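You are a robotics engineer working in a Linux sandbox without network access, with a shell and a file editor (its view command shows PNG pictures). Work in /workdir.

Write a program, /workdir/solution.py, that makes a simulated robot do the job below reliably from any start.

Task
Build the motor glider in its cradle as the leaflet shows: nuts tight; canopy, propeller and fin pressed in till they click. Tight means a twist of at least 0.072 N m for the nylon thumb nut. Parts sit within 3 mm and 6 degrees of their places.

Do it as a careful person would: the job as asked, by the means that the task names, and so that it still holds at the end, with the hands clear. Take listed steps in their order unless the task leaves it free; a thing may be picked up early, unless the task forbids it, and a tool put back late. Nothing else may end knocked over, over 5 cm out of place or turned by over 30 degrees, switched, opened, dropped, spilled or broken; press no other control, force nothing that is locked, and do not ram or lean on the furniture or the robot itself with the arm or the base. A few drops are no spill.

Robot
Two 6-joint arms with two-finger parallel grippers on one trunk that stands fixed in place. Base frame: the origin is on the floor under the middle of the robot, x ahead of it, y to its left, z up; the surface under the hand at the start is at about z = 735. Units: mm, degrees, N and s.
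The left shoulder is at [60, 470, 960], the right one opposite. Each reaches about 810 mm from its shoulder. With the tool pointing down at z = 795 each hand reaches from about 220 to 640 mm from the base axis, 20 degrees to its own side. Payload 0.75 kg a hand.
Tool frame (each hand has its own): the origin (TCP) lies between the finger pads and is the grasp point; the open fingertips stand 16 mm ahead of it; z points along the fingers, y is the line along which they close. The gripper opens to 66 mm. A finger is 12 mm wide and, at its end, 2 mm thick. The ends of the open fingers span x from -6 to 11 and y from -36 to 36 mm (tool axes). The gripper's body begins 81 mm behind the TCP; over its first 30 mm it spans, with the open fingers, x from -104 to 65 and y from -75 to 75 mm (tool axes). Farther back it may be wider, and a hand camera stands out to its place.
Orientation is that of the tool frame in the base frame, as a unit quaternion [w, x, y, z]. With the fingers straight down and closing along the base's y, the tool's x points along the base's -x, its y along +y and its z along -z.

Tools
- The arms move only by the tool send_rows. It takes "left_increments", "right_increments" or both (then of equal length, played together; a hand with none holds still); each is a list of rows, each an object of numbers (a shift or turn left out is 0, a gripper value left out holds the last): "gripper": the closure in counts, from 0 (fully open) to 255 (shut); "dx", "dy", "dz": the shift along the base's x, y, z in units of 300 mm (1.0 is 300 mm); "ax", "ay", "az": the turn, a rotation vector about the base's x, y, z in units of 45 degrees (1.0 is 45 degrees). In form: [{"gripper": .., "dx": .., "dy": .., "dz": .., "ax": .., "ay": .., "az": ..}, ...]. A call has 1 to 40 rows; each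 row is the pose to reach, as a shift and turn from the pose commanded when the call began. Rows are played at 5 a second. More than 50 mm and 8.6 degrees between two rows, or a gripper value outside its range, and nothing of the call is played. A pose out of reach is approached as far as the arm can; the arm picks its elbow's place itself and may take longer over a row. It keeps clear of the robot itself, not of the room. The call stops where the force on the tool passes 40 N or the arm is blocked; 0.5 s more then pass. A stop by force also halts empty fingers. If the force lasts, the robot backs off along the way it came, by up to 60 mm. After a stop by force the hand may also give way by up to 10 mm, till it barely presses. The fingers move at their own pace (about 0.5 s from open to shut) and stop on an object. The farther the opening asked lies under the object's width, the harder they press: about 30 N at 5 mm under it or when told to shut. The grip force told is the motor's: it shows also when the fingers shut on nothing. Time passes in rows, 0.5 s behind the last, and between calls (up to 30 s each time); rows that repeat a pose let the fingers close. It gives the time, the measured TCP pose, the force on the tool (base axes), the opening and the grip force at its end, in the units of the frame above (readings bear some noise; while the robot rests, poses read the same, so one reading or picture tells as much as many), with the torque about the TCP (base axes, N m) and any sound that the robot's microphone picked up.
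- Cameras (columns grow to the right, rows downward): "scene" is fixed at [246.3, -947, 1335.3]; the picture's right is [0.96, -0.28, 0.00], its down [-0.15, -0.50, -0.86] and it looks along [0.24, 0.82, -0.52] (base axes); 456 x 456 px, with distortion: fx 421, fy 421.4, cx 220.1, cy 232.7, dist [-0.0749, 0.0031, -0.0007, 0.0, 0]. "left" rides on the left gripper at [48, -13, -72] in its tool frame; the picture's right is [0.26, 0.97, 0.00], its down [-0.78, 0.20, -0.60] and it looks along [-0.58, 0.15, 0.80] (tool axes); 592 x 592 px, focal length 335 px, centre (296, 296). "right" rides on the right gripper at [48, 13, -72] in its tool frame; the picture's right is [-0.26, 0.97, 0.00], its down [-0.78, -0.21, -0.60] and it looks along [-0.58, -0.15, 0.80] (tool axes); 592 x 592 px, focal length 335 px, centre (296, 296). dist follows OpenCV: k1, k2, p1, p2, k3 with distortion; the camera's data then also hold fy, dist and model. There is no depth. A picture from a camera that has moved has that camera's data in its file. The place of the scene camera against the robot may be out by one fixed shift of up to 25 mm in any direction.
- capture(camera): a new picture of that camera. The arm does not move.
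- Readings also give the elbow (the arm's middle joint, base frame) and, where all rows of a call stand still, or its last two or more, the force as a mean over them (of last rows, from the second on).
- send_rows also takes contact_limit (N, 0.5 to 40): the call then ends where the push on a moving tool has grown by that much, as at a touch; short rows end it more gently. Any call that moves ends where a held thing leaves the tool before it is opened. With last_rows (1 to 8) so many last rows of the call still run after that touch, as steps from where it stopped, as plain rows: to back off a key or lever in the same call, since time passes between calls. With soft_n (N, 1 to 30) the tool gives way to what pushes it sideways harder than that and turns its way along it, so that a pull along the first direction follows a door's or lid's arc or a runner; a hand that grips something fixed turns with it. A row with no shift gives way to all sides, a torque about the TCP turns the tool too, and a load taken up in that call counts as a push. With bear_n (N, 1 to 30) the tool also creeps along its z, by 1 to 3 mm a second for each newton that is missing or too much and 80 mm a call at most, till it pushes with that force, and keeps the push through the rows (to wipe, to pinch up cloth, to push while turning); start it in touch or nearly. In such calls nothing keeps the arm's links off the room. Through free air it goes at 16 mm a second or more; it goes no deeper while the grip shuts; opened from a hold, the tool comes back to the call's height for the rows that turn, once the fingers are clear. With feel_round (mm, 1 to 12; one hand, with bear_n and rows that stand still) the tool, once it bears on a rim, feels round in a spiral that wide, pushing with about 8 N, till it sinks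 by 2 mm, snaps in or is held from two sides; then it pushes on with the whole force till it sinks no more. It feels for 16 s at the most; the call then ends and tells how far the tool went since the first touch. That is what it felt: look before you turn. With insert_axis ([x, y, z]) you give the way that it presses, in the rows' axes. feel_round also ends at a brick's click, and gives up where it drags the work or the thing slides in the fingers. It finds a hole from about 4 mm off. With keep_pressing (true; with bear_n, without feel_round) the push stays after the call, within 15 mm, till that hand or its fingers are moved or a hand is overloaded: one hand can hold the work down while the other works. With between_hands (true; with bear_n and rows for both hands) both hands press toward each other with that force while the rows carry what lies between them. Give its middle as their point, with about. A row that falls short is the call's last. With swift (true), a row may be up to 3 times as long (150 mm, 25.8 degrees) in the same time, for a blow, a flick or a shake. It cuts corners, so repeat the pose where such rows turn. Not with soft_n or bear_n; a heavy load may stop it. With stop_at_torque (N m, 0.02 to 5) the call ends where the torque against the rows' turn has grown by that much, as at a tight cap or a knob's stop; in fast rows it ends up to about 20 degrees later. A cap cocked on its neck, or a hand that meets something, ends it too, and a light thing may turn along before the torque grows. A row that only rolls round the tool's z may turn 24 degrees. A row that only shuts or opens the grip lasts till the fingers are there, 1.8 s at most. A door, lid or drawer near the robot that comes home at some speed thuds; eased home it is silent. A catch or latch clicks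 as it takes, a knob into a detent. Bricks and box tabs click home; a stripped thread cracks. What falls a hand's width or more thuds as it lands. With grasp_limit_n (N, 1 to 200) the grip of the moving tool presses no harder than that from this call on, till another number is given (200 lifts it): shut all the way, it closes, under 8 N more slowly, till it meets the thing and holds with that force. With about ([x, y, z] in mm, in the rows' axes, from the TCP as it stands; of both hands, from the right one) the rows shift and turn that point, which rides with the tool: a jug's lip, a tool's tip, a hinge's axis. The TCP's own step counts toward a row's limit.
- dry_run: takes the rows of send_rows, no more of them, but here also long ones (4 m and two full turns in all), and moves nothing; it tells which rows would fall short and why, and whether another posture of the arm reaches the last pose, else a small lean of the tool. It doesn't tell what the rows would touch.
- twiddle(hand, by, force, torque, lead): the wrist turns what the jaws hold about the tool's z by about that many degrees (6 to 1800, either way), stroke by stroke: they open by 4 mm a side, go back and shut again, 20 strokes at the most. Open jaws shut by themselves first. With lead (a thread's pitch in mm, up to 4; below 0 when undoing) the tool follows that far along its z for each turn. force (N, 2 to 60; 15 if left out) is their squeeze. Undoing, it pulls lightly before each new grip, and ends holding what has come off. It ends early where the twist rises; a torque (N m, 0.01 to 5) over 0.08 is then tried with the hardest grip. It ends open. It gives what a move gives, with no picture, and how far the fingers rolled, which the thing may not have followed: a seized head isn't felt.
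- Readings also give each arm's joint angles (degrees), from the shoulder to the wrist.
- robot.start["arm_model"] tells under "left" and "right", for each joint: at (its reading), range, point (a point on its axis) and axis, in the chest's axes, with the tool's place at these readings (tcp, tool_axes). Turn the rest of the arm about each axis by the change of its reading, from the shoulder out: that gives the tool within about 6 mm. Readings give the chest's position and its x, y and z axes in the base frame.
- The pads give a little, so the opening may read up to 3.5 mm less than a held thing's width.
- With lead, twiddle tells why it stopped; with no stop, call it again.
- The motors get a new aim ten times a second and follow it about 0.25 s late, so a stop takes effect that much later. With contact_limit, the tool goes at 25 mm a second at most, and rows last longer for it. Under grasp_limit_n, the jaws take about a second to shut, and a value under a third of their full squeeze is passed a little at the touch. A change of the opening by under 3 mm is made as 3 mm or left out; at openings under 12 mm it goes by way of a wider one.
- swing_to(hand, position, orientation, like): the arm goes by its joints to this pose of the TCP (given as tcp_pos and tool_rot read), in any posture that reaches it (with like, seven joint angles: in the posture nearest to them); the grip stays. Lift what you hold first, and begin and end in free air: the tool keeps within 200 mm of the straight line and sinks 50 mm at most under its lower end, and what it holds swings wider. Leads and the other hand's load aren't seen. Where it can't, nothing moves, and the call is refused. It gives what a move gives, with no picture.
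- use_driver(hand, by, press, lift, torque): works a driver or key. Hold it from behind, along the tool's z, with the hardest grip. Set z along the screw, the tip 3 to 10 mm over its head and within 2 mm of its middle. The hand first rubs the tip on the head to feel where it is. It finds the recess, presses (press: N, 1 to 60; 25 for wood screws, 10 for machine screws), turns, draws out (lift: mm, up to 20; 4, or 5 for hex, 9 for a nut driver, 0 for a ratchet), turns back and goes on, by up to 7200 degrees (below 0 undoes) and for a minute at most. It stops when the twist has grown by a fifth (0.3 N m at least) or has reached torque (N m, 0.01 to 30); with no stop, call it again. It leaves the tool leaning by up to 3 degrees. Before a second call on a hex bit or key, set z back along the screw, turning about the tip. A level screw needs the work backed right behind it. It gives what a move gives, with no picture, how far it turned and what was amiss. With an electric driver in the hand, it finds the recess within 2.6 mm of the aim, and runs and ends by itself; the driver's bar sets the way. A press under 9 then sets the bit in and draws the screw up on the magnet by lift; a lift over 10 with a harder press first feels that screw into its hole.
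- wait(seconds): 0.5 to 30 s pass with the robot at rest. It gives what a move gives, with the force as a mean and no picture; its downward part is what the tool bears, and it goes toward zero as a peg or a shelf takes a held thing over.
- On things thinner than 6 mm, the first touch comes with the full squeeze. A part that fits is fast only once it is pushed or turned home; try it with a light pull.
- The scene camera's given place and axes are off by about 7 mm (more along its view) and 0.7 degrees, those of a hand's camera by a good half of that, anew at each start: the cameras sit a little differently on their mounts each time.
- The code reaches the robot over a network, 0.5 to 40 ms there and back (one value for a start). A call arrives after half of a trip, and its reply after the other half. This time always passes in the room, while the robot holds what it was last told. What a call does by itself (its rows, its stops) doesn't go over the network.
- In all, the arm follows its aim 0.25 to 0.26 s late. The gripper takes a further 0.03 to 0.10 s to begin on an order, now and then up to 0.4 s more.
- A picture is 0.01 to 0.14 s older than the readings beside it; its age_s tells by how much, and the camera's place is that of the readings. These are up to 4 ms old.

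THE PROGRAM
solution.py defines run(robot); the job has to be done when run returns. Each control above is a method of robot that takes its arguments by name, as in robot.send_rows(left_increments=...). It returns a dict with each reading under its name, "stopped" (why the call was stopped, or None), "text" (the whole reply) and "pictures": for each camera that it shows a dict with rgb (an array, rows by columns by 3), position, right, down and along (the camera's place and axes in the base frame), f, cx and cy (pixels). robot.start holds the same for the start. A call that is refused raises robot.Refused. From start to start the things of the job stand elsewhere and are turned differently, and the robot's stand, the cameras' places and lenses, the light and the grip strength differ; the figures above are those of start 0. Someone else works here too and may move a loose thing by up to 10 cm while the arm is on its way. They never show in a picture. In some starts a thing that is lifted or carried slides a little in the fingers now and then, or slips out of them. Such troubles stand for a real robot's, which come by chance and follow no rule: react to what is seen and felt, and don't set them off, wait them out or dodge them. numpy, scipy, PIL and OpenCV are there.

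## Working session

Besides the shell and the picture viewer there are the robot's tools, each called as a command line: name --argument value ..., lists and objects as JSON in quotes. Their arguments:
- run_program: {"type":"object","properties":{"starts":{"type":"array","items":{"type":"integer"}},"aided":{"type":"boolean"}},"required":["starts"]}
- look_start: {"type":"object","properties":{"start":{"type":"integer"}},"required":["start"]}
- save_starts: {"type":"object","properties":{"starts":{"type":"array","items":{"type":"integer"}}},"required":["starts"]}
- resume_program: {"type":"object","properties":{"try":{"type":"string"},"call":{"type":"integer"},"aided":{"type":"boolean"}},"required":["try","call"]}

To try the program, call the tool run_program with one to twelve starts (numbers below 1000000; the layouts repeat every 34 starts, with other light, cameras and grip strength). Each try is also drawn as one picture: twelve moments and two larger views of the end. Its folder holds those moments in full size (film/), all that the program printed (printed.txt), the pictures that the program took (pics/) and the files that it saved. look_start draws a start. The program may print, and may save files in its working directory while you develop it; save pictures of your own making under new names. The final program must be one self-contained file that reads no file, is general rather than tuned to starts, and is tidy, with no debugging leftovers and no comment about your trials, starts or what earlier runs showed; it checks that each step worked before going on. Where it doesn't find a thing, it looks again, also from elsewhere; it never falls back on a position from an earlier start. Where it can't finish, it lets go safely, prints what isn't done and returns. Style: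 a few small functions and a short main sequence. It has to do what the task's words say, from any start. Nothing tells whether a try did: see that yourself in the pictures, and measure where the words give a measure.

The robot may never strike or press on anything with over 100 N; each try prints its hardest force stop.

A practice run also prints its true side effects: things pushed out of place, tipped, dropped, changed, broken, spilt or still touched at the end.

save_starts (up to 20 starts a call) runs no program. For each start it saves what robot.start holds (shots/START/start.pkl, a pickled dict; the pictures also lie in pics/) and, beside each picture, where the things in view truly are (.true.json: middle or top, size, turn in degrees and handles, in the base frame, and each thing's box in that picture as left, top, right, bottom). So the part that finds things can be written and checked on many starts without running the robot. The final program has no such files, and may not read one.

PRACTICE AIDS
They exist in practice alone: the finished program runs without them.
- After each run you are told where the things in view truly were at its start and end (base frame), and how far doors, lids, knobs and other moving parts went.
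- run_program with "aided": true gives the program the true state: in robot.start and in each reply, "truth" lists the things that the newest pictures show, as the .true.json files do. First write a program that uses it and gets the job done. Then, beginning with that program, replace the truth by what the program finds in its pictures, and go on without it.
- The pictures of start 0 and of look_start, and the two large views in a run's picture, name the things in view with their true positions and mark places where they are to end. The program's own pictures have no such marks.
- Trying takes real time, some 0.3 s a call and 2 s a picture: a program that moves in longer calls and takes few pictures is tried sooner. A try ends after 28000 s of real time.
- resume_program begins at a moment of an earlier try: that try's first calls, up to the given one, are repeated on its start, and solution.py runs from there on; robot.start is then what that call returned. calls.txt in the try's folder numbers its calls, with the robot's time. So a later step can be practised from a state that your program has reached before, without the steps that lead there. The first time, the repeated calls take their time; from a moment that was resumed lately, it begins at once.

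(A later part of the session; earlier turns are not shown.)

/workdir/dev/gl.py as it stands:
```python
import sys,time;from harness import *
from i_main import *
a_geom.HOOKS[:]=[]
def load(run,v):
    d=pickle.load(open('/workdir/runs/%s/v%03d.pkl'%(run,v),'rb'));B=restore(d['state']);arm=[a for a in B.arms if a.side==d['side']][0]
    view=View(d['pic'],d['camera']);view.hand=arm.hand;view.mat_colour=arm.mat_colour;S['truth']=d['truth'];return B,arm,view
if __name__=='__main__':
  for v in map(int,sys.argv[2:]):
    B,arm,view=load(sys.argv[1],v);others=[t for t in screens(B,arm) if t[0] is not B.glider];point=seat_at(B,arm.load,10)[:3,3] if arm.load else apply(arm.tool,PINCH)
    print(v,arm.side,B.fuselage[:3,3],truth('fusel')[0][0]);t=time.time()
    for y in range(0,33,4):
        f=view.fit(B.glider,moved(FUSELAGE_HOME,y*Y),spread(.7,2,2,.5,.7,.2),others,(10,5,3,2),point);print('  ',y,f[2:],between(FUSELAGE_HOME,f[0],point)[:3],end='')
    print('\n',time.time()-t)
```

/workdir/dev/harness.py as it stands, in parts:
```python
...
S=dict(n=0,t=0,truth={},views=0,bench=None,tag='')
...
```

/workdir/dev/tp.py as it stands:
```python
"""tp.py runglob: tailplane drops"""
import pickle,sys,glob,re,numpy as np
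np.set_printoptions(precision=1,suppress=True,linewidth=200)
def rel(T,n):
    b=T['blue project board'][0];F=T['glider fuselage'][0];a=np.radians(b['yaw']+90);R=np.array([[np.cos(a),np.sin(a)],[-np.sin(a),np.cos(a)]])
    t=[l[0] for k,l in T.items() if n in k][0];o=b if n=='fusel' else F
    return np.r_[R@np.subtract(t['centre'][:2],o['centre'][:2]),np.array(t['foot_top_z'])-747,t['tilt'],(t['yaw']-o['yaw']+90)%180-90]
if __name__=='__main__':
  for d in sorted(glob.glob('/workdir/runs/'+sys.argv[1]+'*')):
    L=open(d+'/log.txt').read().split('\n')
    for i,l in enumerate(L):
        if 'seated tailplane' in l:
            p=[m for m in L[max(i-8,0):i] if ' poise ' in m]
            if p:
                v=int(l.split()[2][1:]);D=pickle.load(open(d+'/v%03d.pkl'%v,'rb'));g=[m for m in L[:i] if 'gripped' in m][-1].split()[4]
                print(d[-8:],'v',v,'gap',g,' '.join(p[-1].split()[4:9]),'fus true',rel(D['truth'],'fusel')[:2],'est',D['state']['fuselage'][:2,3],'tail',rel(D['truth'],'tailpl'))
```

run_program --starts '[240,241,244,245,248,250,253,256,257,263,267,268]' --aided true

```text
start 240: the program ran to its end; ended at 1704 s after 787 calls; force stops 0; side effects: none; picture: runs/055_start240/film.png
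truly, at the start (base frame, mm): slim battery middle [465.0, 162.0, 757.0], turned -52.0 degrees; glider receiver middle [597.0, 331.0, 757.0], turned -3.0 degrees; tail servo middle [318.0, -300.0, 760.0], turned 7.0 degrees; tail servo middle [492.0, -206.0, 760.0], turned 156.0 degrees; glider wing middle [390.0, -70.0, 769.0], turned 0.0 degrees; glider tailplane middle [525.0, -354.0, 759.0], turned -90.0 degrees; glider canopy middle [571.0, 193.0, 759.0], turned 167.0 degrees; nylon thumb nut middle [576.0, -409.0, 753.0], turned 80.0 degrees; glider fin middle [605.0, -458.0, 789.0], turned -90.0 degrees; glider propeller middle [507.0, 311.0, 768.0], turned -180.0 degrees; glider fuselage middle [520.0, -74.0, 815.0], turned -90.0 degrees; blue project board middle [505.0, -70.0, 771.0], turned -90.0 degrees
truly, at the end (base frame, mm): tail servo middle [443.0, -138.0, 814.0], turned -89.0 degrees; tail servo middle [443.0, -106.0, 814.0], turned -89.0 degrees; glider wing middle [274.0, -68.0, 768.0], turned 5.0 degrees; glider tailplane middle [345.0, -250.0, 771.0], turned -67.0 degrees; glider canopy middle [439.0, 55.0, 823.0], turned -88.0 degrees; nylon thumb nut middle [473.0, 371.0, 753.0], turned 5.0 degrees; nylon thumb nut middle [507.0, -406.0, 753.0], turned 81.0 degrees; glider fin middle [527.0, -455.0, 789.0], turned -89.0 degrees; glider propeller middle [437.0, 143.0, 803.0], turned -179.0 degrees; glider fuselage middle [442.0, -71.0, 815.0], turned -89.0 degrees; blue project board middle [427.0, -69.0, 771.0], turned -89.0 degrees
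install: the servo was missed
install: the fin does not go in
secure: the propeller is not seen in its seat
install: the glider is not found
install: the glider is not found
install: the glider is not found
install: stopped in row 3 (left hand): the arm was blocked; the commanded pose is now the measured one
secure: stopped in row 3 (left hand): the held thing left the tool; the commanded pose is now the measured one
install: not found: propeller
STOPPED ['propeller', 'fin', 'wing', 'nut', 'nut']
cpu 248 real 3101 sim 1704

start 241: the program ran to its end; ended at 1182 s after 471 calls; force stops 0; side effects: none; picture: runs/055_start241/film.png
truly, at the start (base frame, mm): slim battery middle [534.0, 296.0, 757.0], turned -26.0 degrees; glider receiver middle [701.0, 365.0, 757.0], turned 109.0 degrees; tail servo middle [535.0, -372.0, 760.0], turned -40.0 degrees; tail servo middle [522.0, -201.0, 760.0], turned 33.0 degrees; glider wing middle [440.0, -20.0, 769.0], turned 0.0 degrees; glider tailplane middle [575.0, -304.0, 759.0], turned -90.0 degrees; glider canopy middle [594.0, 207.0, 759.0], turned -170.0 degrees; nylon thumb nut middle [636.0, 384.0, 753.0], turned 153.0 degrees; glider fin middle [655.0, -408.0, 789.0], turned -90.0 degrees; glider propeller middle [557.0, 361.0, 768.0], turned -180.0 degrees; glider fuselage middle [570.0, -24.0, 815.0], turned -90.0 degrees; blue project board middle [555.0, -20.0, 771.0], turned -90.0 degrees
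truly, at the end (base frame, mm): tail servo middle [576.0, -83.0, 814.0], turned -88.0 degrees; tail servo middle [575.0, -51.0, 814.0], turned -88.0 degrees; glider wing middle [572.0, 15.0, 837.0], turned -89.0 degrees; glider tailplane middle [578.0, -188.0, 813.0], turned -89.0 degrees; glider canopy middle [571.0, 110.0, 823.0], turned -89.0 degrees; nylon thumb nut middle [574.0, -7.0, 842.0], turned 63.0 degrees; nylon thumb nut middle [572.0, 37.0, 842.0], turned 67.0 degrees; glider fin middle [578.0, -192.0, 842.0], turned -90.0 degrees; glider propeller middle [569.0, 198.0, 803.0], turned -179.0 degrees; carbon arm middle [299.0, 684.0, 952.0], turned 3.0 degrees; racing drone middle [508.0, 781.0, 963.0], turned -2.0 degrees; drone prop middle [696.0, 709.0, 953.0], turned -7.0 degrees
The glider is built.
cpu 79 real 2277 sim 1182

start 244: the program ran to its end; ended at 1704 s after 719 calls; force stops 0; side effects: gl prop on the floor; picture: runs/055_start244/film.png
truly, at the start (base frame, mm): slim battery middle [423.0, 212.0, 757.0], turned -67.0 degrees; glider receiver middle [529.0, 69.0, 757.0], turned -49.0 degrees; tail servo middle [407.0, -199.0, 760.0], turned -68.0 degrees; tail servo middle [312.0, -448.0, 760.0], turned 48.0 degrees; glider wing middle [340.0, -70.0, 769.0], turned 0.0 degrees; glider tailplane middle [475.0, -354.0, 759.0], turned -90.0 degrees; glider canopy middle [519.0, 189.0, 759.0], turned 94.0 degrees; nylon thumb nut middle [557.0, 301.0, 753.0], turned -88.0 degrees; glider fin middle [555.0, -458.0, 789.0], turned -90.0 degrees; glider propeller middle [457.0, 311.0, 768.0], turned -180.0 degrees; glider fuselage middle [470.0, -74.0, 815.0], turned -90.0 degrees; blue project board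 middle [455.0, -70.0, 771.0], turned -90.0 degrees
truly, at the end (base frame, mm): tail servo middle [403.0, -133.0, 814.0], turned -89.0 degrees; tail servo middle [403.0, -101.0, 814.0], turned -89.0 degrees; glider wing middle [274.0, -63.0, 769.0], turned -4.0 degrees; glider tailplane middle [345.0, -256.0, 801.0], turned -86.0 degrees; glider canopy middle [400.0, 61.0, 823.0], turned -90.0 degrees; nylon thumb nut middle [494.0, 310.0, 753.0], turned -89.0 degrees; glider fin middle [378.0, -406.0, 778.0], turned -156.0 degrees; glider fuselage middle [402.0, -66.0, 815.0], turned -89.0 degrees; blue project board middle [386.0, -62.0, 771.0], turned -90.0 degrees; racing drone middle [408.0, 731.0, 963.0], turned -2.0 degrees; drone prop middle [596.0, 659.0, 953.0], turned -7.0 degrees
keep_in_reach: the nut cannot be reached
install: stopped in row 13 (right hand): the held thing left the tool; the commanded pose is now the measured one
install: the fin does not go in
secure: the propeller is not seen in its seat
install: stopped in row 16 (left hand): the held thing left the tool; the commanded pose is now the measured one
install: not found: propeller
install: not found: propeller
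STOPPED ['propeller', 'fin', 'wing', 'nut', 'nut']
cpu 429 real 2931 sim 1704

start 245: the program ran to its end; ended at 1245 s after 500 calls; force stops 0; side effects: none; picture: runs/055_start245/film.png
truly, at the start (base frame, mm): slim battery middle [469.0, 41.0, 757.0], turned -103.0 degrees; glider receiver middle [564.0, 410.0, 757.0], turned 140.0 degrees; tail servo middle [399.0, -322.0, 760.0], turned 123.0 degrees; tail servo middle [420.0, -411.0, 760.0], turned -13.0 degrees; glider wing middle [390.0, -20.0, 769.0], turned 0.0 degrees; glider tailplane middle [525.0, -304.0, 759.0], turned -90.0 degrees; glider canopy middle [571.0, 259.0, 759.0], turned -141.0 degrees; nylon thumb nut middle [662.0, 352.0, 753.0], turned 113.0 degrees; nylon thumb nut middle [593.0, -69.0, 753.0], turned -76.0 degrees; glider fin middle [605.0, -408.0, 789.0], turned -90.0 degrees; glider propeller middle [507.0, 361.0, 768.0], turned -180.0 degrees; glider fuselage middle [520.0, -24.0, 815.0], turned -90.0 degrees; blue project board middle [505.0, -20.0, 771.0], turned -90.0 degrees
truly, at the end (base frame, mm): tail servo middle [525.0, -56.0, 814.0], turned -88.0 degrees; tail servo middle [525.0, -88.0, 814.0], turned -89.0 degrees; glider wing middle [522.0, 11.0, 837.0], turned -89.0 degrees; glider tailplane middle [528.0, -192.0, 813.0], turned -89.0 degrees; glider canopy middle [521.0, 105.0, 823.0], turned -89.0 degrees; nylon thumb nut middle [523.0, 33.0, 842.0], turned 156.0 degrees; nylon thumb nut middle [524.0, -11.0, 842.0], turned 1.0 degrees; glider fin middle [528.0, -196.0, 842.0], turned -90.0 degrees; glider propeller middle [519.0, 194.0, 803.0], turned -179.0 degrees; racing drone middle [458.0, 781.0, 963.0], turned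 -2.0 degrees
The glider is built.
cpu 92 real 2576 sim 1244

start 248: the program ran to its end; ended at 1701 s after 707 calls; force stops 0; side effects: none; picture: runs/055_start248/film.png
truly, at the start (base frame, mm): slim battery middle [567.0, 444.0, 752.0], turned -47.0 degrees; glider receiver middle [741.0, 389.0, 757.0], turned 52.0 degrees; tail servo middle [476.0, -374.0, 760.0], turned -159.0 degrees; tail servo middle [420.0, -430.0, 760.0], turned -71.0 degrees; glider wing middle [440.0, -20.0, 769.0], turned 0.0 degrees; glider tailplane middle [575.0, -304.0, 759.0], turned -90.0 degrees; glider canopy middle [632.0, 199.0, 759.0], turned 115.0 degrees; nylon thumb nut middle [650.0, -78.0, 753.0], turned -159.0 degrees; glider fin middle [655.0, -408.0, 789.0], turned -90.0 degrees; glider propeller middle [557.0, 361.0, 768.0], turned -180.0 degrees; glider fuselage middle [570.0, -24.0, 815.0], turned -90.0 degrees; blue project board middle [555.0, -20.0, 771.0], turned -90.0 degrees
truly, at the end (base frame, mm): tail servo middle [424.0, -53.0, 814.0], turned -89.0 degrees; glider wing middle [421.0, 15.0, 837.0], turned -89.0 degrees; glider tailplane middle [427.0, -190.0, 813.0], turned -89.0 degrees; glider canopy middle [420.0, 109.0, 823.0], turned -89.0 degrees; nylon thumb nut middle [422.0, 36.0, 842.0], turned 74.0 degrees; nylon thumb nut middle [423.0, -8.0, 842.0], turned -154.0 degrees; glider fin middle [427.0, -193.0, 842.0], turned -88.0 degrees; glider propeller middle [417.0, 197.0, 803.0], turned -179.0 degrees; glider fuselage middle [423.0, -17.0, 815.0], turned -89.0 degrees; blue project board middle [408.0, -17.0, 771.0], turned -88.0 degrees
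install: stopped in row 16 (left hand): the held thing left the tool; the commanded pose is now the measured one
install: the nut is not seen in its seat
install: stopped in row 5 (left hand): the held thing left the tool; the commanded pose is now the measured one
STOPPED []
cpu 156 real 3175 sim 1701

start 250: the program ran to its end; ended at 1427 s after 608 calls; force stops 0; side effects: none; picture: runs/055_start250/film.png
truly, at the start (base frame, mm): slim battery middle [570.0, 227.0, 757.0], turned 99.0 degrees; glider receiver middle [644.0, 411.0, 757.0], turned -14.0 degrees; tail servo middle [519.0, -136.0, 760.0], turned -105.0 degrees; tail servo middle [473.0, -438.0, 760.0], turned -106.0 degrees; glider wing middle [440.0, -20.0, 769.0], turned 0.0 degrees; glider tailplane middle [575.0, -304.0, 759.0], turned -90.0 degrees; glider canopy middle [651.0, 158.0, 759.0], turned 92.0 degrees; nylon thumb nut middle [703.0, 398.0, 753.0], turned 34.0 degrees; nylon thumb nut middle [611.0, -62.0, 753.0], turned 56.0 degrees; glider fin middle [655.0, -408.0, 789.0], turned -90.0 degrees; glider propeller middle [557.0, 361.0, 768.0], turned -180.0 degrees; glider fuselage middle [570.0, -24.0, 815.0], turned -90.0 degrees; blue project board middle [555.0, -20.0, 771.0], turned -90.0 degrees
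truly, at the end (base frame, mm): tail servo middle [576.0, -83.0, 814.0], turned -87.0 degrees; tail servo middle [574.0, -51.0, 814.0], turned -88.0 degrees; glider wing middle [570.0, 17.0, 837.0], turned -87.0 degrees; glider tailplane middle [580.0, -187.0, 813.0], turned -87.0 degrees; glider canopy middle [567.0, 111.0, 824.0], turned -87.0 degrees; nylon thumb nut middle [570.0, 38.0, 842.0], turned 174.0 degrees; nylon thumb nut middle [572.0, -6.0, 842.0], turned 66.0 degrees; glider fin middle [581.0, -191.0, 842.0], turned -88.0 degrees; glider propeller middle [562.0, 199.0, 803.0], turned -177.0 degrees
The glider is built.
cpu 77 real 2954 sim 1427

start 253: the program ran to its end; ended at 1703 s after 666 calls; force stops 0; side effects: none; picture: runs/055_start253/film.png
truly, at the start (base frame, mm): slim battery middle [442.0, 362.0, 757.0], turned -124.0 degrees; glider receiver middle [594.0, 455.0, 742.0], turned 23.0 degrees; tail servo middle [414.0, -291.0, 760.0], turned 151.0 degrees; tail servo middle [531.0, -429.0, 760.0], turned 132.0 degrees; glider wing middle [440.0, -20.0, 769.0], turned 0.0 degrees; glider tailplane middle [575.0, -304.0, 759.0], turned -90.0 degrees; glider canopy middle [617.0, 275.0, 759.0], turned -75.0 degrees; glider fin middle [655.0, -408.0, 789.0], turned -90.0 degrees; glider propeller middle [557.0, 361.0, 768.0], turned -180.0 degrees; glider fuselage middle [570.0, -24.0, 815.0], turned -90.0 degrees; blue project board middle [555.0, -20.0, 771.0], turned -90.0 degrees; carbon arm middle [299.0, 684.0, 952.0], turned 3.0 degrees
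truly, at the end (base frame, mm): tail servo middle [440.0, -86.0, 814.0], turned -88.0 degrees; tail servo middle [439.0, -54.0, 814.0], turned -88.0 degrees; glider wing middle [437.0, 15.0, 837.0], turned -88.0 degrees; glider tailplane middle [444.0, -190.0, 813.0], turned -89.0 degrees; glider canopy middle [435.0, 108.0, 823.0], turned -89.0 degrees; nylon thumb nut middle [438.0, -9.0, 842.0], turned 44.0 degrees; nylon thumb nut middle [437.0, 35.0, 842.0], turned -54.0 degrees; glider fin middle [444.0, -193.0, 842.0], turned -89.0 degrees; glider propeller middle [432.0, 196.0, 803.0], turned -178.0 degrees; glider fuselage middle [439.0, -18.0, 815.0], turned -88.0 degrees; blue project board middle [424.0, -19.0, 771.0], turned -88.0 degrees
install: the receiver is not where it was
install: the servo does not sit right
STOPPED ['nut']
cpu 96 real 3639 sim 1702

start 256: the program ran to its end; ended at 1498 s after 615 calls; force stops 0; side effects: none; picture: runs/055_start256/film.png
truly, at the start (base frame, mm): slim battery middle [403.0, 231.0, 757.0], turned -133.0 degrees; glider receiver middle [646.0, 320.0, 757.0], turned 161.0 degrees; tail servo middle [480.0, -250.0, 760.0], turned 34.0 degrees; tail servo middle [374.0, -555.0, 742.0], turned -16.0 degrees; glider wing middle [390.0, -70.0, 769.0], turned 0.0 degrees; glider tailplane middle [525.0, -354.0, 759.0], turned -90.0 degrees; glider canopy middle [556.0, 218.0, 759.0], turned 42.0 degrees; nylon thumb nut middle [631.0, 391.0, 742.0], turned -176.0 degrees; nylon thumb nut middle [598.0, 113.0, 753.0], turned 122.0 degrees; glider fin middle [605.0, -458.0, 789.0], turned -90.0 degrees; glider propeller middle [507.0, 311.0, 768.0], turned -180.0 degrees; glider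 fuselage middle [520.0, -74.0, 815.0], turned -90.0 degrees; blue project board middle [505.0, -70.0, 771.0], turned -90.0 degrees; carbon arm middle [249.0, 634.0, 952.0], turned 3.0 degrees
truly, at the end (base frame, mm): tail servo middle [523.0, -108.0, 814.0], turned -90.0 degrees; tail servo middle [524.0, -140.0, 814.0], turned -90.0 degrees; glider wing middle [522.0, -41.0, 837.0], turned -90.0 degrees; glider tailplane middle [523.0, -245.0, 813.0], turned -91.0 degrees; glider canopy middle [523.0, 54.0, 823.0], turned -90.0 degrees; nylon thumb nut middle [523.0, -63.0, 842.0], turned -19.0 degrees; nylon thumb nut middle [523.0, -19.0, 842.0], turned 179.0 degrees; glider fin middle [523.0, -248.0, 842.0], turned -92.0 degrees; glider propeller middle [523.0, 142.0, 803.0], turned -180.0 degrees; carbon arm middle [249.0, 634.0, 952.0], turned 3.0 degrees; racing drone middle [458.0, 731.0, 963.0], turned -2.0 degrees
install: the nut was missed
The glider is built.
cpu 76 real 2924 sim 1498

start 257: the program ran to its end; ended at 1319 s after 519 calls; force stops 0; side effects: none; picture: runs/055_start257/film.png
truly, at the start (base frame, mm): slim battery middle [444.0, 276.0, 757.0], turned -84.0 degrees; glider receiver middle [618.0, 287.0, 757.0], turned -82.0 degrees; tail servo middle [455.0, -369.0, 760.0], turned -135.0 degrees; tail servo middle [450.0, -277.0, 760.0], turned 89.0 degrees; glider wing middle [440.0, -20.0, 769.0], turned 0.0 degrees; glider tailplane middle [575.0, -304.0, 759.0], turned -90.0 degrees; glider canopy middle [739.0, 421.0, 753.0], turned -45.0 degrees; nylon thumb nut middle [623.0, 250.0, 753.0], turned 110.0 degrees; nylon thumb nut middle [740.0, -420.0, 753.0], turned 44.0 degrees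; glider fin middle [655.0, -408.0, 789.0], turned -90.0 degrees; glider propeller middle [557.0, 361.0, 768.0], turned -180.0 degrees; glider fuselage middle [570.0, -24.0, 815.0], turned -90.0 degrees; blue project board middle [555.0, -20.0, 771.0], turned -90.0 degrees
truly, at the end (base frame, mm): tail servo middle [575.0, -85.0, 814.0], turned -89.0 degrees; tail servo middle [574.0, -53.0, 814.0], turned -88.0 degrees; glider wing middle [573.0, 14.0, 837.0], turned -89.0 degrees; glider tailplane middle [577.0, -189.0, 813.0], turned -89.0 degrees; glider canopy middle [571.0, 108.0, 823.0], turned -89.0 degrees; nylon thumb nut middle [572.0, 36.0, 842.0], turned 152.0 degrees; nylon thumb nut middle [573.0, -8.0, 842.0], turned -170.0 degrees; glider fin middle [577.0, -193.0, 843.0], turned -88.0 degrees; glider propeller middle [569.0, 196.0, 803.0], turned -179.0 degrees; racing drone middle [508.0, 781.0, 963.0], turned -2.0 degrees; drone prop middle [696.0, 709.0, 953.0], turned -7.0 degrees
The glider is built.
cpu 93 real 2717 sim 1319

start 263: the program ran to its end; ended at 1701 s after 763 calls; force stops 0; side effects: gl nut1 is still touched; picture: runs/055_start263/film.png
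truly, at the start (base frame, mm): slim battery middle [544.0, 502.0, 743.0], turned -172.0 degrees; glider receiver middle [615.0, 274.0, 757.0], turned -17.0 degrees; tail servo middle [531.0, -351.0, 760.0], turned 90.0 degrees; tail servo middle [515.0, -139.0, 760.0], turned 35.0 degrees; glider wing middle [440.0, 30.0, 769.0], turned 0.0 degrees; glider tailplane middle [575.0, -254.0, 759.0], turned -90.0 degrees; glider canopy middle [721.0, 460.0, 759.0], turned 71.0 degrees; nylon thumb nut middle [590.0, 313.0, 753.0], turned 108.0 degrees; nylon thumb nut middle [615.0, -189.0, 753.0], turned -13.0 degrees; glider fin middle [655.0, -358.0, 789.0], turned -90.0 degrees; glider propeller middle [557.0, 411.0, 768.0], turned -180.0 degrees; glider fuselage middle [570.0, 26.0, 815.0], turned -90.0 degrees; carbon arm middle [299.0, 734.0, 952.0], turned 3.0 degrees; blue project board middle [555.0, 30.0, 771.0], turned -90.0 degrees
truly, at the end (base frame, mm): tail servo middle [432.0, -13.0, 814.0], turned -92.0 degrees; tail servo middle [431.0, -45.0, 814.0], turned -92.0 degrees; glider wing middle [434.0, 54.0, 837.0], turned -91.0 degrees; glider tailplane middle [428.0, -150.0, 813.0], turned -92.0 degrees; glider canopy middle [438.0, 147.0, 823.0], turned -92.0 degrees; nylon thumb nut middle [435.0, 76.0, 842.0], turned 113.0 degrees; nylon thumb nut middle [426.0, -362.0, 764.0], turned -115.0 degrees; glider fin middle [428.0, -153.0, 842.0], turned -91.0 degrees; glider propeller middle [440.0, 237.0, 803.0], turned 178.0 degrees; carbon arm middle [299.0, 734.0, 952.0], turned 3.0 degrees; blue project board middle [420.0, 27.0, 771.0], turned -92.0 degrees; glider fuselage middle [434.0, 22.0, 815.0], turned -92.0 degrees; racing drone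 middle [508.0, 831.0, 963.0], turned -2.0 degrees
install: the nut is not seen in its seat
STOPPED ['nut']
cpu 89 real 3485 sim 1701

start 267: the program ran to its end; ended at 1546 s after 617 calls; force stops 0; side effects: none; picture: runs/055_start267/film.png
truly, at the start (base frame, mm): slim battery middle [485.0, 222.0, 757.0], turned -170.0 degrees; glider receiver middle [575.0, 91.0, 757.0], turned -135.0 degrees; tail servo middle [454.0, -166.0, 760.0], turned 76.0 degrees; tail servo middle [383.0, -374.0, 760.0], turned 142.0 degrees; glider wing middle [390.0, -70.0, 769.0], turned 0.0 degrees; glider tailplane middle [525.0, -354.0, 759.0], turned -90.0 degrees; glider canopy middle [546.0, 394.0, 753.0], turned -150.0 degrees; nylon thumb nut middle [652.0, 341.0, 753.0], turned -37.0 degrees; glider fin middle [605.0, -458.0, 789.0], turned -90.0 degrees; glider propeller middle [507.0, 311.0, 768.0], turned -180.0 degrees; glider fuselage middle [520.0, -74.0, 815.0], turned -90.0 degrees; blue project board middle [505.0, -70.0, 771.0], turned -90.0 degrees
truly, at the end (base frame, mm): tail servo middle [522.0, -136.0, 814.0], turned -89.0 degrees; tail servo middle [522.0, -104.0, 814.0], turned -90.0 degrees; glider wing middle [520.0, -37.0, 837.0], turned -89.0 degrees; glider tailplane middle [524.0, -241.0, 813.0], turned -90.0 degrees; glider canopy middle [520.0, 57.0, 823.0], turned -90.0 degrees; nylon thumb nut middle [521.0, -60.0, 842.0], turned 140.0 degrees; nylon thumb nut middle [521.0, -16.0, 842.0], turned -119.0 degrees; glider fin middle [523.0, -245.0, 842.0], turned -90.0 degrees; glider propeller middle [519.0, 145.0, 803.0], turned -179.0 degrees; carbon arm middle [249.0, 634.0, 952.0], turned 3.0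 degrees; racing drone middle [458.0, 731.0, 963.0], turned -2.0 degrees
install: the canopy was missed
The glider is built.
cpu 159 real 3194 sim 1546

start 268: the program ran to its end; ended at 1369 s after 579 calls; force stops 0; side effects: none; picture: runs/055_start268/film.png
truly, at the start (base frame, mm): slim battery middle [386.0, 250.0, 757.0], turned -109.0 degrees; glider receiver middle [586.0, 457.0, 746.0], turned -83.0 degrees; tail servo middle [412.0, -409.0, 760.0], turned -139.0 degrees; tail servo middle [458.0, -88.0, 760.0], turned -142.0 degrees; glider wing middle [390.0, -20.0, 769.0], turned 0.0 degrees; glider tailplane middle [525.0, -304.0, 759.0], turned -90.0 degrees; glider canopy middle [543.0, 276.0, 759.0], turned -27.0 degrees; nylon thumb nut middle [677.0, 391.0, 753.0], turned 83.0 degrees; nylon thumb nut middle [583.0, -71.0, 753.0], turned 44.0 degrees; glider fin middle [605.0, -408.0, 789.0], turned -90.0 degrees; glider propeller middle [507.0, 361.0, 768.0], turned -180.0 degrees; glider fuselage middle [520.0, -24.0, 815.0], turned -90.0 degrees; blue project board middle [505.0, -20.0, 771.0], turned -90.0 degrees
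truly, at the end (base frame, mm): tail servo middle [524.0, -53.0, 814.0], turned -89.0 degrees; tail servo middle [525.0, -85.0, 814.0], turned -89.0 degrees; glider wing middle [522.0, 15.0, 837.0], turned -89.0 degrees; glider tailplane middle [527.0, -190.0, 813.0], turned -89.0 degrees; glider canopy middle [521.0, 108.0, 823.0], turned -89.0 degrees; nylon thumb nut middle [523.0, -9.0, 842.0], turned -173.0 degrees; nylon thumb nut middle [523.0, 35.0, 842.0], turned -165.0 degrees; glider fin middle [527.0, -193.0, 842.0], turned -91.0 degrees; glider propeller middle [519.0, 196.0, 803.0], turned -179.0 degrees; racing drone middle [458.0, 781.0, 963.0], turned -2.0 degrees; drone prop middle [646.0, 709.0, 953.0], turned -7.0 degrees
The glider is built.
cpu 71 real 2776 sim 1369
```

```bash
cd /workdir/dev; for s in 240 244; do echo == $s; grep -v " look \| hunt \| try \| hint " ../runs/055_start$s/log.txt | sed -n '/CHECKPOINT done6/,$p' | cut -c1-170 | head -90; done
```

```text
== 240
300 651s v84 CHECKPOINT done6 300
300 651s v84 PLAN fin right 22 True 0.00 0.23 [ 14.25 -176.91 52.93]
302 655s v85 measure fin [(79, 79)] [ 1.18 0.98 0.28 0.43 -7.72 0.02]
303 659s v85 rehearsed [ 3.38 0.55 6.35 -0.21 -0.92 -0.85]
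304 663s v85 rehearsed [ 0.57 0.71 -0.41 -0.19 0.1 0.19]
305 663s v86 measure fin [(93, 94)] [-0.11 0.04 0.21 0.03 0.02 0.02]
306 667s v86 arrived [-1.13 -0.62 -0.14 -0.36 -0.25 -0.28] [0.8 0. 0.9]
308 669s v86 gripped 1.90 32.30 5.00 [-0.88 -1.55 -0.82] [ 0.6 -0.8 3. ]
309 669s v87 load fin [(72, 83)] [-0.51 0.67 -0.14 -1.2 0.06 -1.03]
309 669s v87 lift [0. 0. 0.] 39
312 674s v88 load fin [(91, 112), (108, 114)] [-0.05 -0.02 -0.34 0.2 0.09 0.27]
312 674s v88 glider [(259, 299)] [-0.6 -0.66 0.06 -0. -0.03 -0. ]
312 674s v88 offset 51.34 [ 5.09 -6.65 0. ] [-0.64 -0.39 0.05]
313 677s v88 rehearsed [-0.06 4.3 5.68 0.21 -0.89 -0.56]
314 681s v88 rehearsed [ 0.17 -1.23 -0.67 -0.21 0.53 0.08]
315 681s v89 load fin [(105, 116)] [ 0.2 -0.16 -0.48 0.44 -0.69 0.42]
315 681s v89 glider [(297, 330)] [-0.49 -0.7 0.01 0. -0.02 0.05]
315 681s v89 offset 22.77 [-1.09 -1.5 0. ] [-0.93 1.07 -0.4 ]
315 681s v89 CHECKPOINT over7 315
316 684s v89 peck 4.91 [1.45 1.42 0. ] [-2.8 -2.3 6.2]
317 688s v89 !!  {'heard': 'pop'}
317 688s v89 peck 7.63 [ 0.93 -0.65 0. ] [-2.6 -1.6 9.2]
318 692s v89 peck 6.20 [-1.06 -1.22 0. ] [-1.6 -2.8 9.4]
319 692s v90 load fin [(85, 95)] [-0.03 -0. -0.02 0.4 0.51 -0.08]
319 692s v90 glider [(31, 338)] [ 2.37 -0.86 0.59 0. -0.23 -0.12]
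319 692s v90 offset 15.36 [-1.47 -0.91 0. ] [0.38 0.62 0.13]
321 694s v91 along [-3.26 -1.68 15.42] (53, 360) (12, 336) [-3.29 -2.33 15.55 -0.23 0.08 -1.21]
323 695s v92 load fin [(111, 114)] [ 0.19 -0.12 -0.3 0.21 -1.24 0.36]
323 695s v92 glider [(71, 330), (54, 332)] [ 1.43 -0.81 0.07 0. 0.02 -0.01]
323 695s v92 offset 44.58 [ 1.66 -0.06 0. ] [-0.99 0.21 -0.25]
326 704s v93 glider [(199, 271)] [ 0.05 -0.1 0.15 -0.01 -0.13 0.41]
329 712s v94 load fin [(109, 114)] [ 0.1 0.01 -0.13 -0.13 -0.4 0.09]
329 712s v94 glider [(61, 358), (49, 348)] [ 1.42 -0.46 0.09 0. -0.03 -0.04]
329 712s v94 offset 44.90 [-4.54 -2.62 0. ] [-2.71 0.94 0.92]
330 715s v94 rehearsed [ 2.69 2.39 5.28 0.18 -0.72 -0.6 ]
331 718s v94 rehearsed [ 0.13 -0.27 0.39 0.18 -0.28 0.09]
332 718s v95 load fin [(108, 114)] [ 0.03 0.01 -0.08 0. -0.06 0.02]
332 718s v95 glider [(73, 307), (43, 327)] [ 1.46 -0.68 0.06 0.01 -0.17 0.06]
332 718s v95 offset 24.00 [ 0.5 -0.39 0. ] [ 0.08 -0.33 -0.04]
332 718s v95 CHECKPOINT over7 332
333 722s v95 !!  {'heard': 'pop'}
333 722s v95 peck 7.19 [ 2.35 -0.17 0. ] [-2.1 -0.9 10.3]
334 726s v95 !!  {'heard': 'snap'}
334 726s v95 peck 6.74 [0.52 0.98 0. ] [-2.4 -1. 11.1]
335 730s v95 !!  {'heard': 'pop'}
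335 730s v95 peck 6.82 [-2.32 -1.21 0. ] [-3.1 -1.2 8.9]
336 730s v96 load fin [(108, 111)] [-0.07 -0.08 -0.08 0.63 -0.08 0.09]
336 730s v96 glider [(65, 337)] [ 2.43 0.22 -2.87 -0.02 -0.22 -0.03]
336 730s v96 offset 15.98 [-2.71 -1.43 0. ] [-0.35 0.91 -0.14]
337 732s v96 !!  {'heard': 'snap'}
338 732s v97 along [-2.1 -1.43 13.54] (71, 363) (28, 341) [-1.92 -1.41 13.79 -0.12 -1.86 -0.7 ]
340 733s v98 load fin [(108, 114)] [ 0.07 0.06 -0.14 -0.39 -0.25 -0.02]
340 733s v98 glider [(84, 322), (93, 323)] [ 1.67 -1.49 -0.06 -0. -0.23 0.01]
340 733s v98 offset 45.75 [ 0.58 -0.54 0. ] [-0.36 -0.18 -0.06]
343 741s v99 glider [(200, 281)] [ 0.33 0.22 0.04 -0.02 -0.05 0.49]
346 750s v100 load fin [(108, 115)] [ 0.04 0.04 -0.03 -0.17 -0.13 -0.07]
346 750s v100 glider [(63, 353), (69, 355)] [ 1.79 -1.59 -0.06 -0. -0.29 -0.09]
346 750s v100 offset 47.59 [-5.73 -5.95 0. ] [-2.83 1.15 0.98]
347 753s v100 rehearsed [ 3.25 3.03 5.59 0.13 -0.56 -0.81]
348 756s v100 rehearsed [-0.27 -0.32 0.49 0.05 -0.06 0.29]
349 756s v101 load fin [(110, 115)] [-0.01 0.03 -0.05 -0.04 -0.01 -0.04]
349 756s v101 glider [(82, 310)] [ 1.8 -0.33 0.03 0.01 -0.34 0.05]
349 756s v101 offset 23.40 [-0.06 0.05 0. ] [ 0.06 -0.09 0.34]
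349 756s v101 CHECKPOINT over7 349
350 760s v101 peck 7.08 [1.61 1.71 0. ] [-3.4 -1.4 11.3]
351 764s v101 peck 7.07 [1.17 0.98 0. ] [-3.6 -0.5 10.9]
352 768s v101 peck 7.19 [-0.34 1.44 0. ] [-4.2 -1.5 10.6]
353 768s v102 load fin [(110, 113)] [-0.07 -0.08 -0.1 0.62 -0.07 0.06]
353 768s v102 glider [(70, 303), (74, 300)] [ 0.63 -1.2 -2.19 -0.05 -0.12 0.01]
353 768s v102 offset 16.54 [-1.33 1.05 0. ] [-0.03 0.51 -0.11]
355 769s v103 along [-5.48 -3.6 12.35] (83, 353) (23, 325) [-5.2 -3.8 13.09 0.04 0.84 -4.3 ]
357 771s v104 load fin [(91, 116), (92, 115)] [ 0.06 0.03 -0.08 -0.43 -0.26 0.03]
357 771s v104 glider [(84, 298), (109, 295)] [ 0.72 -4.29 -0.1 -0.01 0.27 0.01]
357 771s v104 offset 46.91 [2.56 1.26 0. ] [-0.1 -0.44 0.15]
360 779s v105 glider [(202, 276)] [ 0.16 -0.46 0.01 -0.02 -0.14 0.14]
363 787s v106 load fin [(110, 116)] [ 0.02 0.05 -0.03 -0.11 -0.13 -0.08]
363 787s v106 glider [(55, 355), (75, 355)] [ 0.6 -5.13 0.02 -0. -0.67 -0.17]
363 787s v106 offset 47.89 [-5.96 -5.53 0. ] [-3.01 1.55 0.56]
364 791s v106 rehearsed [ 3.6 3.76 4.45 0.23 -1.19 -0.32]
365 794s v106 rehearsed [ 0.19 0.21 -0.2 -0.15 -0.01 0.18]
366 794s v107 load fin [(108, 116)] [ 0. 0.02 -0.12 0. 0.03 -0.01]
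366 794s v107 glider [(71, 310), (90, 303)] [ 0.63 -3.06 -0.2 -0.02 0.36 0.02]
366 794s v107 offset 23.21 [-0. 0.35 0. ] [-0.07 0.05 0.21]
366 794s v107 CHECKPOINT over7 366
367 798s v107 peck 7.44 [0.97 1.16 0. ] [-2.8 -1.7 11.9]
368 802s v107 !!  {'heard': 'pop'}
368 802s v107 peck 7.62 [0.16 2.19 0. ] [-1.7 -1. 10.1]
369 805s v107 peck 7.40 [-0.06 -1.78 0. ] [-3.6 -0.5 11.3]
370 805s v108 load fin [(111, 113)] [-0.06 -0.08 -0.08 0.62 -0.12 0.05]
370 805s v108 glider [(64, 311)] [-0.46 -0.5 -0.96 -0.19 0.16 0.02]
== 244
305 710s v84 CHECKPOINT done6 305
305 710s v84 PLAN fin right 23 True 0.00 0.26 [ 13.91 -176.7 52.91]
307 714s v85 measure fin [(19, 64), (61, 68)] [ 1.15 1.45 0.29 0.06 -7.79 0.06]
308 718s v85 rehearsed [ 3.29 0.14 6.25 0.14 -1.01 -0.05]
309 722s v85 rehearsed [-0.14 1.01 0.04 -0.12 0.2 -0.07]
310 722s v86 measure fin [(83, 83)] [-0.33 -0.15 0.19 -0.03 0.19 0.01]
311 726s v86 arrived [-0.12 -0.3 -0.95 0.03 -0.11 0.11] [-0.3 -0.5 1. ]
313 728s v86 gripped 2.30 27.10 5.00 [ 0.16 -0.32 -0.68] [0.9 0.8 3.3]
314 728s v87 load fin [(87, 88)] [ 0.14 0.01 0.41 0.96 -0.41 -0.31]
314 728s v87 lift [0. 0. 0.] 39
317 733s v88 load fin [(97, 108)] [ 0. 0.09 -0.04 -0.81 0.02 0.13]
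317 733s v88 glider [(230, 253)] [-1.43 -0.74 -0.02 0. 0.15 -0.38]
317 733s v88 offset 49.89 [ 6.01 -6.02 0. ] [-0.57 -0.02 -0.04]
318 736s v88 rehearsed [ 1.08 4.93 5.98 0.21 -0.83 0.25]
319 740s v88 rehearsed [-0.97 -1.1 -0.27 -0.03 0.22 -0.24]
320 740s v89 load fin [(106, 111)] [-0.05 0.14 0.03 -0.06 -0.07 -0.09]
320 740s v89 glider [(248, 278)] [-1.38 -1.16 0.31 0. 0.28 -0.34]
320 740s v89 offset 22.50 [-1.08 -0.93 0. ] [ 0.17 0.11 -0.18]
320 740s v89 CHECKPOINT over7 320
321 743s v89 peck 3.61 [0.99 1.07 0. ] [-1.8 -0.2 5.7]
322 747s v89 peck 6.01 [1.75 0.81 0. ] [-2.8 -1.5 10.6]
323 751s v89 !!  {'heard': 'pop'}
323 751s v89 peck 6.41 [ 0.51 -0.63 0. ] [-1.3 -1.5 10. ]
324 751s v90 load fin [(76, 99), (76, 99)] [ 0.02 0.02 -0.17 -0.79 0.21 0.18]
324 751s v90 glider [(35, 290), (45, 295)] [ 0.28 -2.62 1.95 -0.04 -0.4 0.37]
324 751s v90 offset 15.51 [-0.11 -0.68 0. ] [-0.15 0.82 -0.27]
325 753s v90 !!  {'heard': 'snap'}
326 753s v91 along [-3.46 -1.82 14.59] (24, 263) (18, 288) [-3.3 -2.24 14.84 -0.17 1.36 1.03]
328 754s v92 load fin [(93, 111)] [ 0.04 -0.13 -0.16 0.84 -0.17 -0.01]
328 754s v92 glider [(17, 272), (19, 273)] [ 0.02 -2.58 0.01 -0. 0.05 0.02]
328 754s v92 offset 46.26 [ 0.89 -1.81 0. ] [ 0.01 -0.75 -0.18]
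329 758s v92 !! stopped in row 13 (right hand): the held thing left the tool; the commanded pose is now the measured one {'heard': 'thud'}
329 758s v92 TROUBLE install stopped in row 13 (right hand): the held thing left the tool; the commanded pose is now the measured one
333 765s v93 glider [(216, 248), (217, 249)] [ 0.11 0.14 -0. -0.02 -0.58 0.41]
335 768s v94 measure fin [(2, 58), (6, 60)] [-10.87 -0.96 0.13 0.34 0.39 -2.06]
338 774s v95 measure fin [(11, 52), (15, 53)] [ 8.69 -3.61 0.32 0.53 -9.86 -4.12]
338 774s v95 spotted fin 1.37 [ -13.39 -346.27 30.4 ] [0. 1. 0.07]
338 774s v95 PLAN fin right 2 True 36.21 50.03 [ 16.7 -175.86 53.08]
341 784s v96 measure fin [(100, 104)] [-0.03 0.06 0. -0.04 0.01 -0.06]
342 787s v96 rehearsed [-0.33 0.69 2.55 -0.26 -0.28 0.1 ]
343 791s v96 rehearsed [ 0.52 0.15 -1.26 0. -0. 0.22]
344 791s v97 measure fin [(122, 127)] [-0.08 -0.04 0.02 -0.06 0.04 0.02]
345 795s v97 arrived [-3.05 0.12 -0.48 -0.29 0.41 -0.19] [-1.2 0.8 1.7]
346 799s v97 arrived [-1.12 0.03 -0.91 0.02 0.21 0.14] [-0.2 -0.4 1.1]
348 801s v97 gripped 2.30 27.30 5.00 [ 2. -1.09 0.15] [-1.3 -0.8 -0.1]
349 801s v98 load fin [(76, 94), (62, 92)] [ 1.01 -0.02 0.19 0.05 -0.01 0.4 ]
349 801s v98 lift [0. 0. 0.] 39
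352 811s v99 load fin [(77, 96), (60, 98)] [ 0.25 0.02 -0.24 -0.47 0.39 0.13]
352 811s v99 glider [(3, 208)] [-0.05 0.34 -0.06 0. 0.21 0.01]
352 811s v99 offset 44.29 [ 1.97 -1.12 0. ] [1.04 0.73 0.89]
355 820s v100 glider [(218, 250)] [ 0.11 0.1 0.07 -0.02 -0.65 0.42]
358 828s v101 load fin [(76, 96), (66, 95)] [-0.08 -0.02 0.06 0.24 -0.14 0.01]
358 828s v101 glider [(2, 194)] [-0.01 0.11 -0.01 0. -0.14 -0.01]
358 828s v101 offset 45.35 [-3.82 -4.7 0. ] [-1.89 1.43 0.37]
359 832s v101 rehearsed [-0.19 1.47 2.47 0.1 -0.34 0. ]
360 835s v101 rehearsed [ 0.24 0.6 1.36 0.21 -0.08 -0.03]
361 835s v102 load fin [(44, 96), (60, 108)] [ 0.26 0.16 0.36 0.41 2.21 -0.12]
361 835s v102 glider [(23, 267)] [ 0.4 0.04 -0.06 0. -0.59 -0.04]
361 835s v102 offset 24.21 [-0.11 1.9 0. ] [ 2.42 0.33 -0.22]
361 835s v102 CHECKPOINT over7 361
362 839s v102 !!  {'heard': 'pop'}
362 839s v102 peck 8.36 [ 0.18 -1.88 0. ] [-4.1 -1.1 12.2]
363 842s v102 peck 8.64 [-0.01 -0.93 0. ] [-1.6 -1.1 11.7]
364 846s v102 peck 8.51 [-0.63 -0.52 0. ] [-2.3 -1.2 12.1]
365 846s v103 load fin [(51, 97), (64, 86)] [ 0.57 -0.02 0.2 0.31 1.63 -0.02]
365 846s v103 glider [(23, 264), (68, 275)] [ 1.15 -2.77 2.39 -0.09 2.56 1.53]
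365 846s v103 offset 17.13 [-0.9 0.63 0. ] [1.69 0.24 0.18]
367 848s v104 along [-0.68 -0.65 11.8 ] (12, 255) (17, 268) [-1.06 -0.71 11.85 0.99 1.21 0.08]
369 850s v105 load fin [(80, 101), (57, 112)] [ 1.22 0.13 0.16 -0.31 1.39 0.33]
369 850s v105 glider [(4, 173)] [ 0.14 -0.11 0.04 -0. -0.36 -0.01]
369 850s v105 offset 46.23 [0.7 0.61 0. ] [ 1.6 -0.24 0.03]
372 859s v106 glider [(168, 251), (213, 255)] [ 0.46 -0.03 0.05 0.14 -4.02 0.72]
376 865s v107 rehearsed [ 5.17 2.01 6.35 -0.46 -0.42 -0.06]
377 868s v107 rehearsed [ 0.94 -0.22 -0.83 -0.12 0.03 -0.19]
379 874s v107 tamp 5 [-3.37 1.44 -5.3 ] [-0.8 0.8 3. ]
384 879s v108 glider [(148, 248)] [ 0.44 0.1 0.06 -0.04 -0.22 0.4 ]
387 889s v109 load fin [(78, 105), (86, 107)] [1.09 0.17 0.23 0.02 1.67 0.18]
387 889s v109 glider [(7, 159), (7, 149)] [ 0.49 0.08 -0.05 0. -0.14 0.01]
387 889s v109 offset 44.54 [-4.71 -1.95 0. ] [-0.31 1.39 0.01]
388 892s v109 rehearsed [ 0.58 1.38 3.08 0.28 -0.28 -0.02]
389 895s v109 rehearsed [-0.14 -0.64 0.59 -0.26 -0.25 0.05]
390 895s v110 load fin [(84, 105), (75, 108)] [-0.01 0.01 0.14 0.04 1. 0.12]
390 895s v110 glider [(15, 219)] [-0.19 0.11 0.03 -0. 0.21 -0. ]
390 895s v110 offset 23.54 [-0.02 -0.5 0. ] [ 0.75 -0.32 0.02]
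390 895s v110 CHECKPOINT over7 390
391 899s v110 peck 7.86 [ 0.65 -1.14 0. ] [-2.8 -1.3 9.8]
392 903s v110 peck 7.75 [-0.02 -0.88 0. ] [-2.5 -0.3 11.3]
393 907s v110 peck 7.89 [0.12 0.45 0. ] [-1.7 -0.8 8.9]
394 907s v111 load fin [(81, 104), (79, 108)] [-0.09 -0.06 0.21 0.22 0.98 -0.01]
394 907s v111 glider [(8, 251), (18, 250)] [-0.07 -9.54 0.17 0.13 0.15 0.01]
```

```bash
cd /workdir/dev; cat > t22.py <<'EOF'
from gl import *
from tp import rel
for a in sys.argv[1:]:
  run,v0,v1=a.split(':')
  for v in range(int(v0),int(v1)+1):
    B,arm,view=load(run,v);T=S['truth'];print(run[-3:],v,'fus',rel(T,'fusel'),'tail',rel(T,'tailpl'),'fin',rel(T,'glider fin'),'prop',rel(T,'glider prop')[:5])
EOF
python t22.py 055_start240:83:94 055_start244:83:94; python sv.py 055_start240 s490 84 89 90 91 92 93
```

```text
240 83 fus [ 14.9  -4.3  36.  100.    0.    0. ] tail [  -1. -172.   74.   80.    0.    0.] fin [  78.3 -383.4    0.    84.     8.     0. ] prop [  1.8 215.   43.   69.   90. ]
240 84 fus [ 14.9  -4.3  36.  100.    0.   -1. ] tail [  -2. -172.   64.   69.    0.    1.] fin [  78.3 -383.4    0.    84.     8.     1. ] prop [  1.8 215.   43.   69.   90. ]
240 85 fus [ 14.9  -4.3  36.  100.    0.   -1. ] tail [  -2. -172.   64.   69.    0.    1.] fin [  78.3 -383.4    0.    84.     8.     1. ] prop [  1.8 215.   43.   69.   90. ]
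240 86 fus [ 14.9  -4.3  36.  100.    0.   -1. ] tail [  -2. -172.   64.   69.    0.    1.] fin [  78.3 -383.4    0.    84.     8.     1. ] prop [  1.8 215.   43.   69.   90. ]
240 87 fus [ 14.9  -4.3  36.  100.    0.   -1. ] tail [  -2. -172.   64.   69.    0.    1.] fin [  77.3 -383.4   -1.    84.     8.     0. ] prop [  1.8 215.   43.   69.   90. ]
240 88 fus [ 15.9  -4.3  36.  100.    0.   -1. ] tail [  -2. -172.   64.   69.    0.    1.] fin [   1.8 -182.1  103.   188.     1.    -1. ] prop [  1.8 215.   43.   69.   90. ]
240 89 fus [ 15.9  -4.3  36.  100.    0.   -1. ] tail [  -2. -172.   64.   69.    0.    1.] fin [  -2.1 -177.    74.   158.     1.    -1. ] prop [  1.8 215.   43.   69.   90. ]
240 90 fus [ 16.9  -3.3  31.  100.    4.    0. ] tail [ -40.  -174.3   18.    85.    21.     1. ] fin [  -5.1 -177.9   66.   151.     1.    -1. ] prop [ -1.3 214.1  35.   69.   90. ]
240 91 fus [ 14.9  -3.3  36.  100.    0.    0. ] tail [ -40.1 -175.3    0.    96.    32.     1. ] fin [  -6.1 -179.9   82.   166.     2.    -1. ] prop [ -0.3 214.   43.   69.   90. ]
240 92 fus [ 14.9  -3.3  36.  100.    0.    0. ] tail [ -40.1 -175.3    0.    96.    32.     1. ] fin [  -0.1 -176.    96.   180.     1.    -1. ] prop [ -0.3 214.   43.   69.   90. ]
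240 93 fus [ 14.9  -3.3  36.  100.    0.    0. ] tail [ -40.1 -175.3    0.    96.    32.     1. ] fin [ -48.1 -349.2  292.   382.     7.   -84. ] prop [ -0.3 214.   43.   69.   90. ]
240 94 fus [ 14.9  -3.3  36.  100.    0.    0. ] tail [ -40.1 -175.3    0.    96.    32.     1. ] fin [  -4.1 -177.    96.   181.     1.     0. ] prop [ -0.3 214.   43.   69.   90. ]
244 83 fus [ 15.  -4.  36. 100.   0.   0.] tail [  -2. -172.   75.   81.    0.    0.] fin [  83. -382.    0.   84.    8.    0.] prop [  0. 215.  42.  70.  90.]
244 84 fus [ 15.  -4.  36. 100.   0.   0.] tail [   0. -172.   64.   69.    0.    0.] fin [  83. -382.    0.   84.    8.    0.] prop [  0. 215.  42.  70.  90.]
244 85 fus [ 15.  -4.  36. 100.   0.   0.] tail [   0. -172.   64.   69.    0.    0.] fin [  83. -382.    0.   84.    8.    0.] prop [  0. 215.  42.  70.  90.]
244 86 fus [ 15.  -4.  36. 100.   0.   0.] tail [   0. -172.   64.   69.    0.    0.] fin [  83. -382.    0.   84.    8.    0.] prop [  0. 215.  42.  70.  90.]
244 87 fus [ 15.  -4.  36. 100.   0.   0.] tail [   0. -172.   64.   69.    0.    0.] fin [  83. -382.   -1.   84.    8.    1.] prop [  0. 215.  42.  70.  90.]
244 88 fus [ 15.  -4.  36. 100.   0.   0.] tail [   0. -172.   64.   69.    0.    0.] fin [   6. -181.  102.  187.    0.    0.] prop [  0. 215.  42.  70.  90.]
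244 89 fus [ 15.  -4.  36. 100.   0.   0.] tail [   0. -172.   64.   69.    0.    0.] fin [  -1. -176.   75.  159.    0.    0.] prop [  0. 215.  42.  70.  90.]
244 90 fus [ 16.  -3.  34. 101.   1.   1.] tail [ -33. -175.   57.   72.    5.    0.] fin [   0. -177.   68.  152.    1.   -2.] prop [ -3. 214.  43.  70.  90.]
244 91 fus [ 16.  -3.  36. 100.   0.   1.] tail [ -35. -178.   25.   90.   20.    1.] fin [  -4. -179.   82.  167.    2.   -1.] prop [ -3. 214.  42.  69.  90.]
244 92 fus [ 16.  -3.  36. 100.   0.   1.] tail [ -35. -178.   25.   91.   20.    1.] fin [   0. -178.   99.  183.    0.   -1.] prop [ -3. 214.  42.  69.  90.]
244 93 fus [ 16.  -3.  36. 100.   0.   1.] tail [ -35. -178.   25.   91.   20.    1.] fin [ -27. -343.   -5.   66.   86.  -67.] prop [ -3. 214.  42.  69.  90.]
244 94 fus [ 16.  -3.  36. 100.   0.   1.] tail [ -35. -178.   25.   91.   20.    1.] fin [ -27. -343.   -5.   66.   86.  -67.] prop [ -3. 214.  42.  69.  90.]
```

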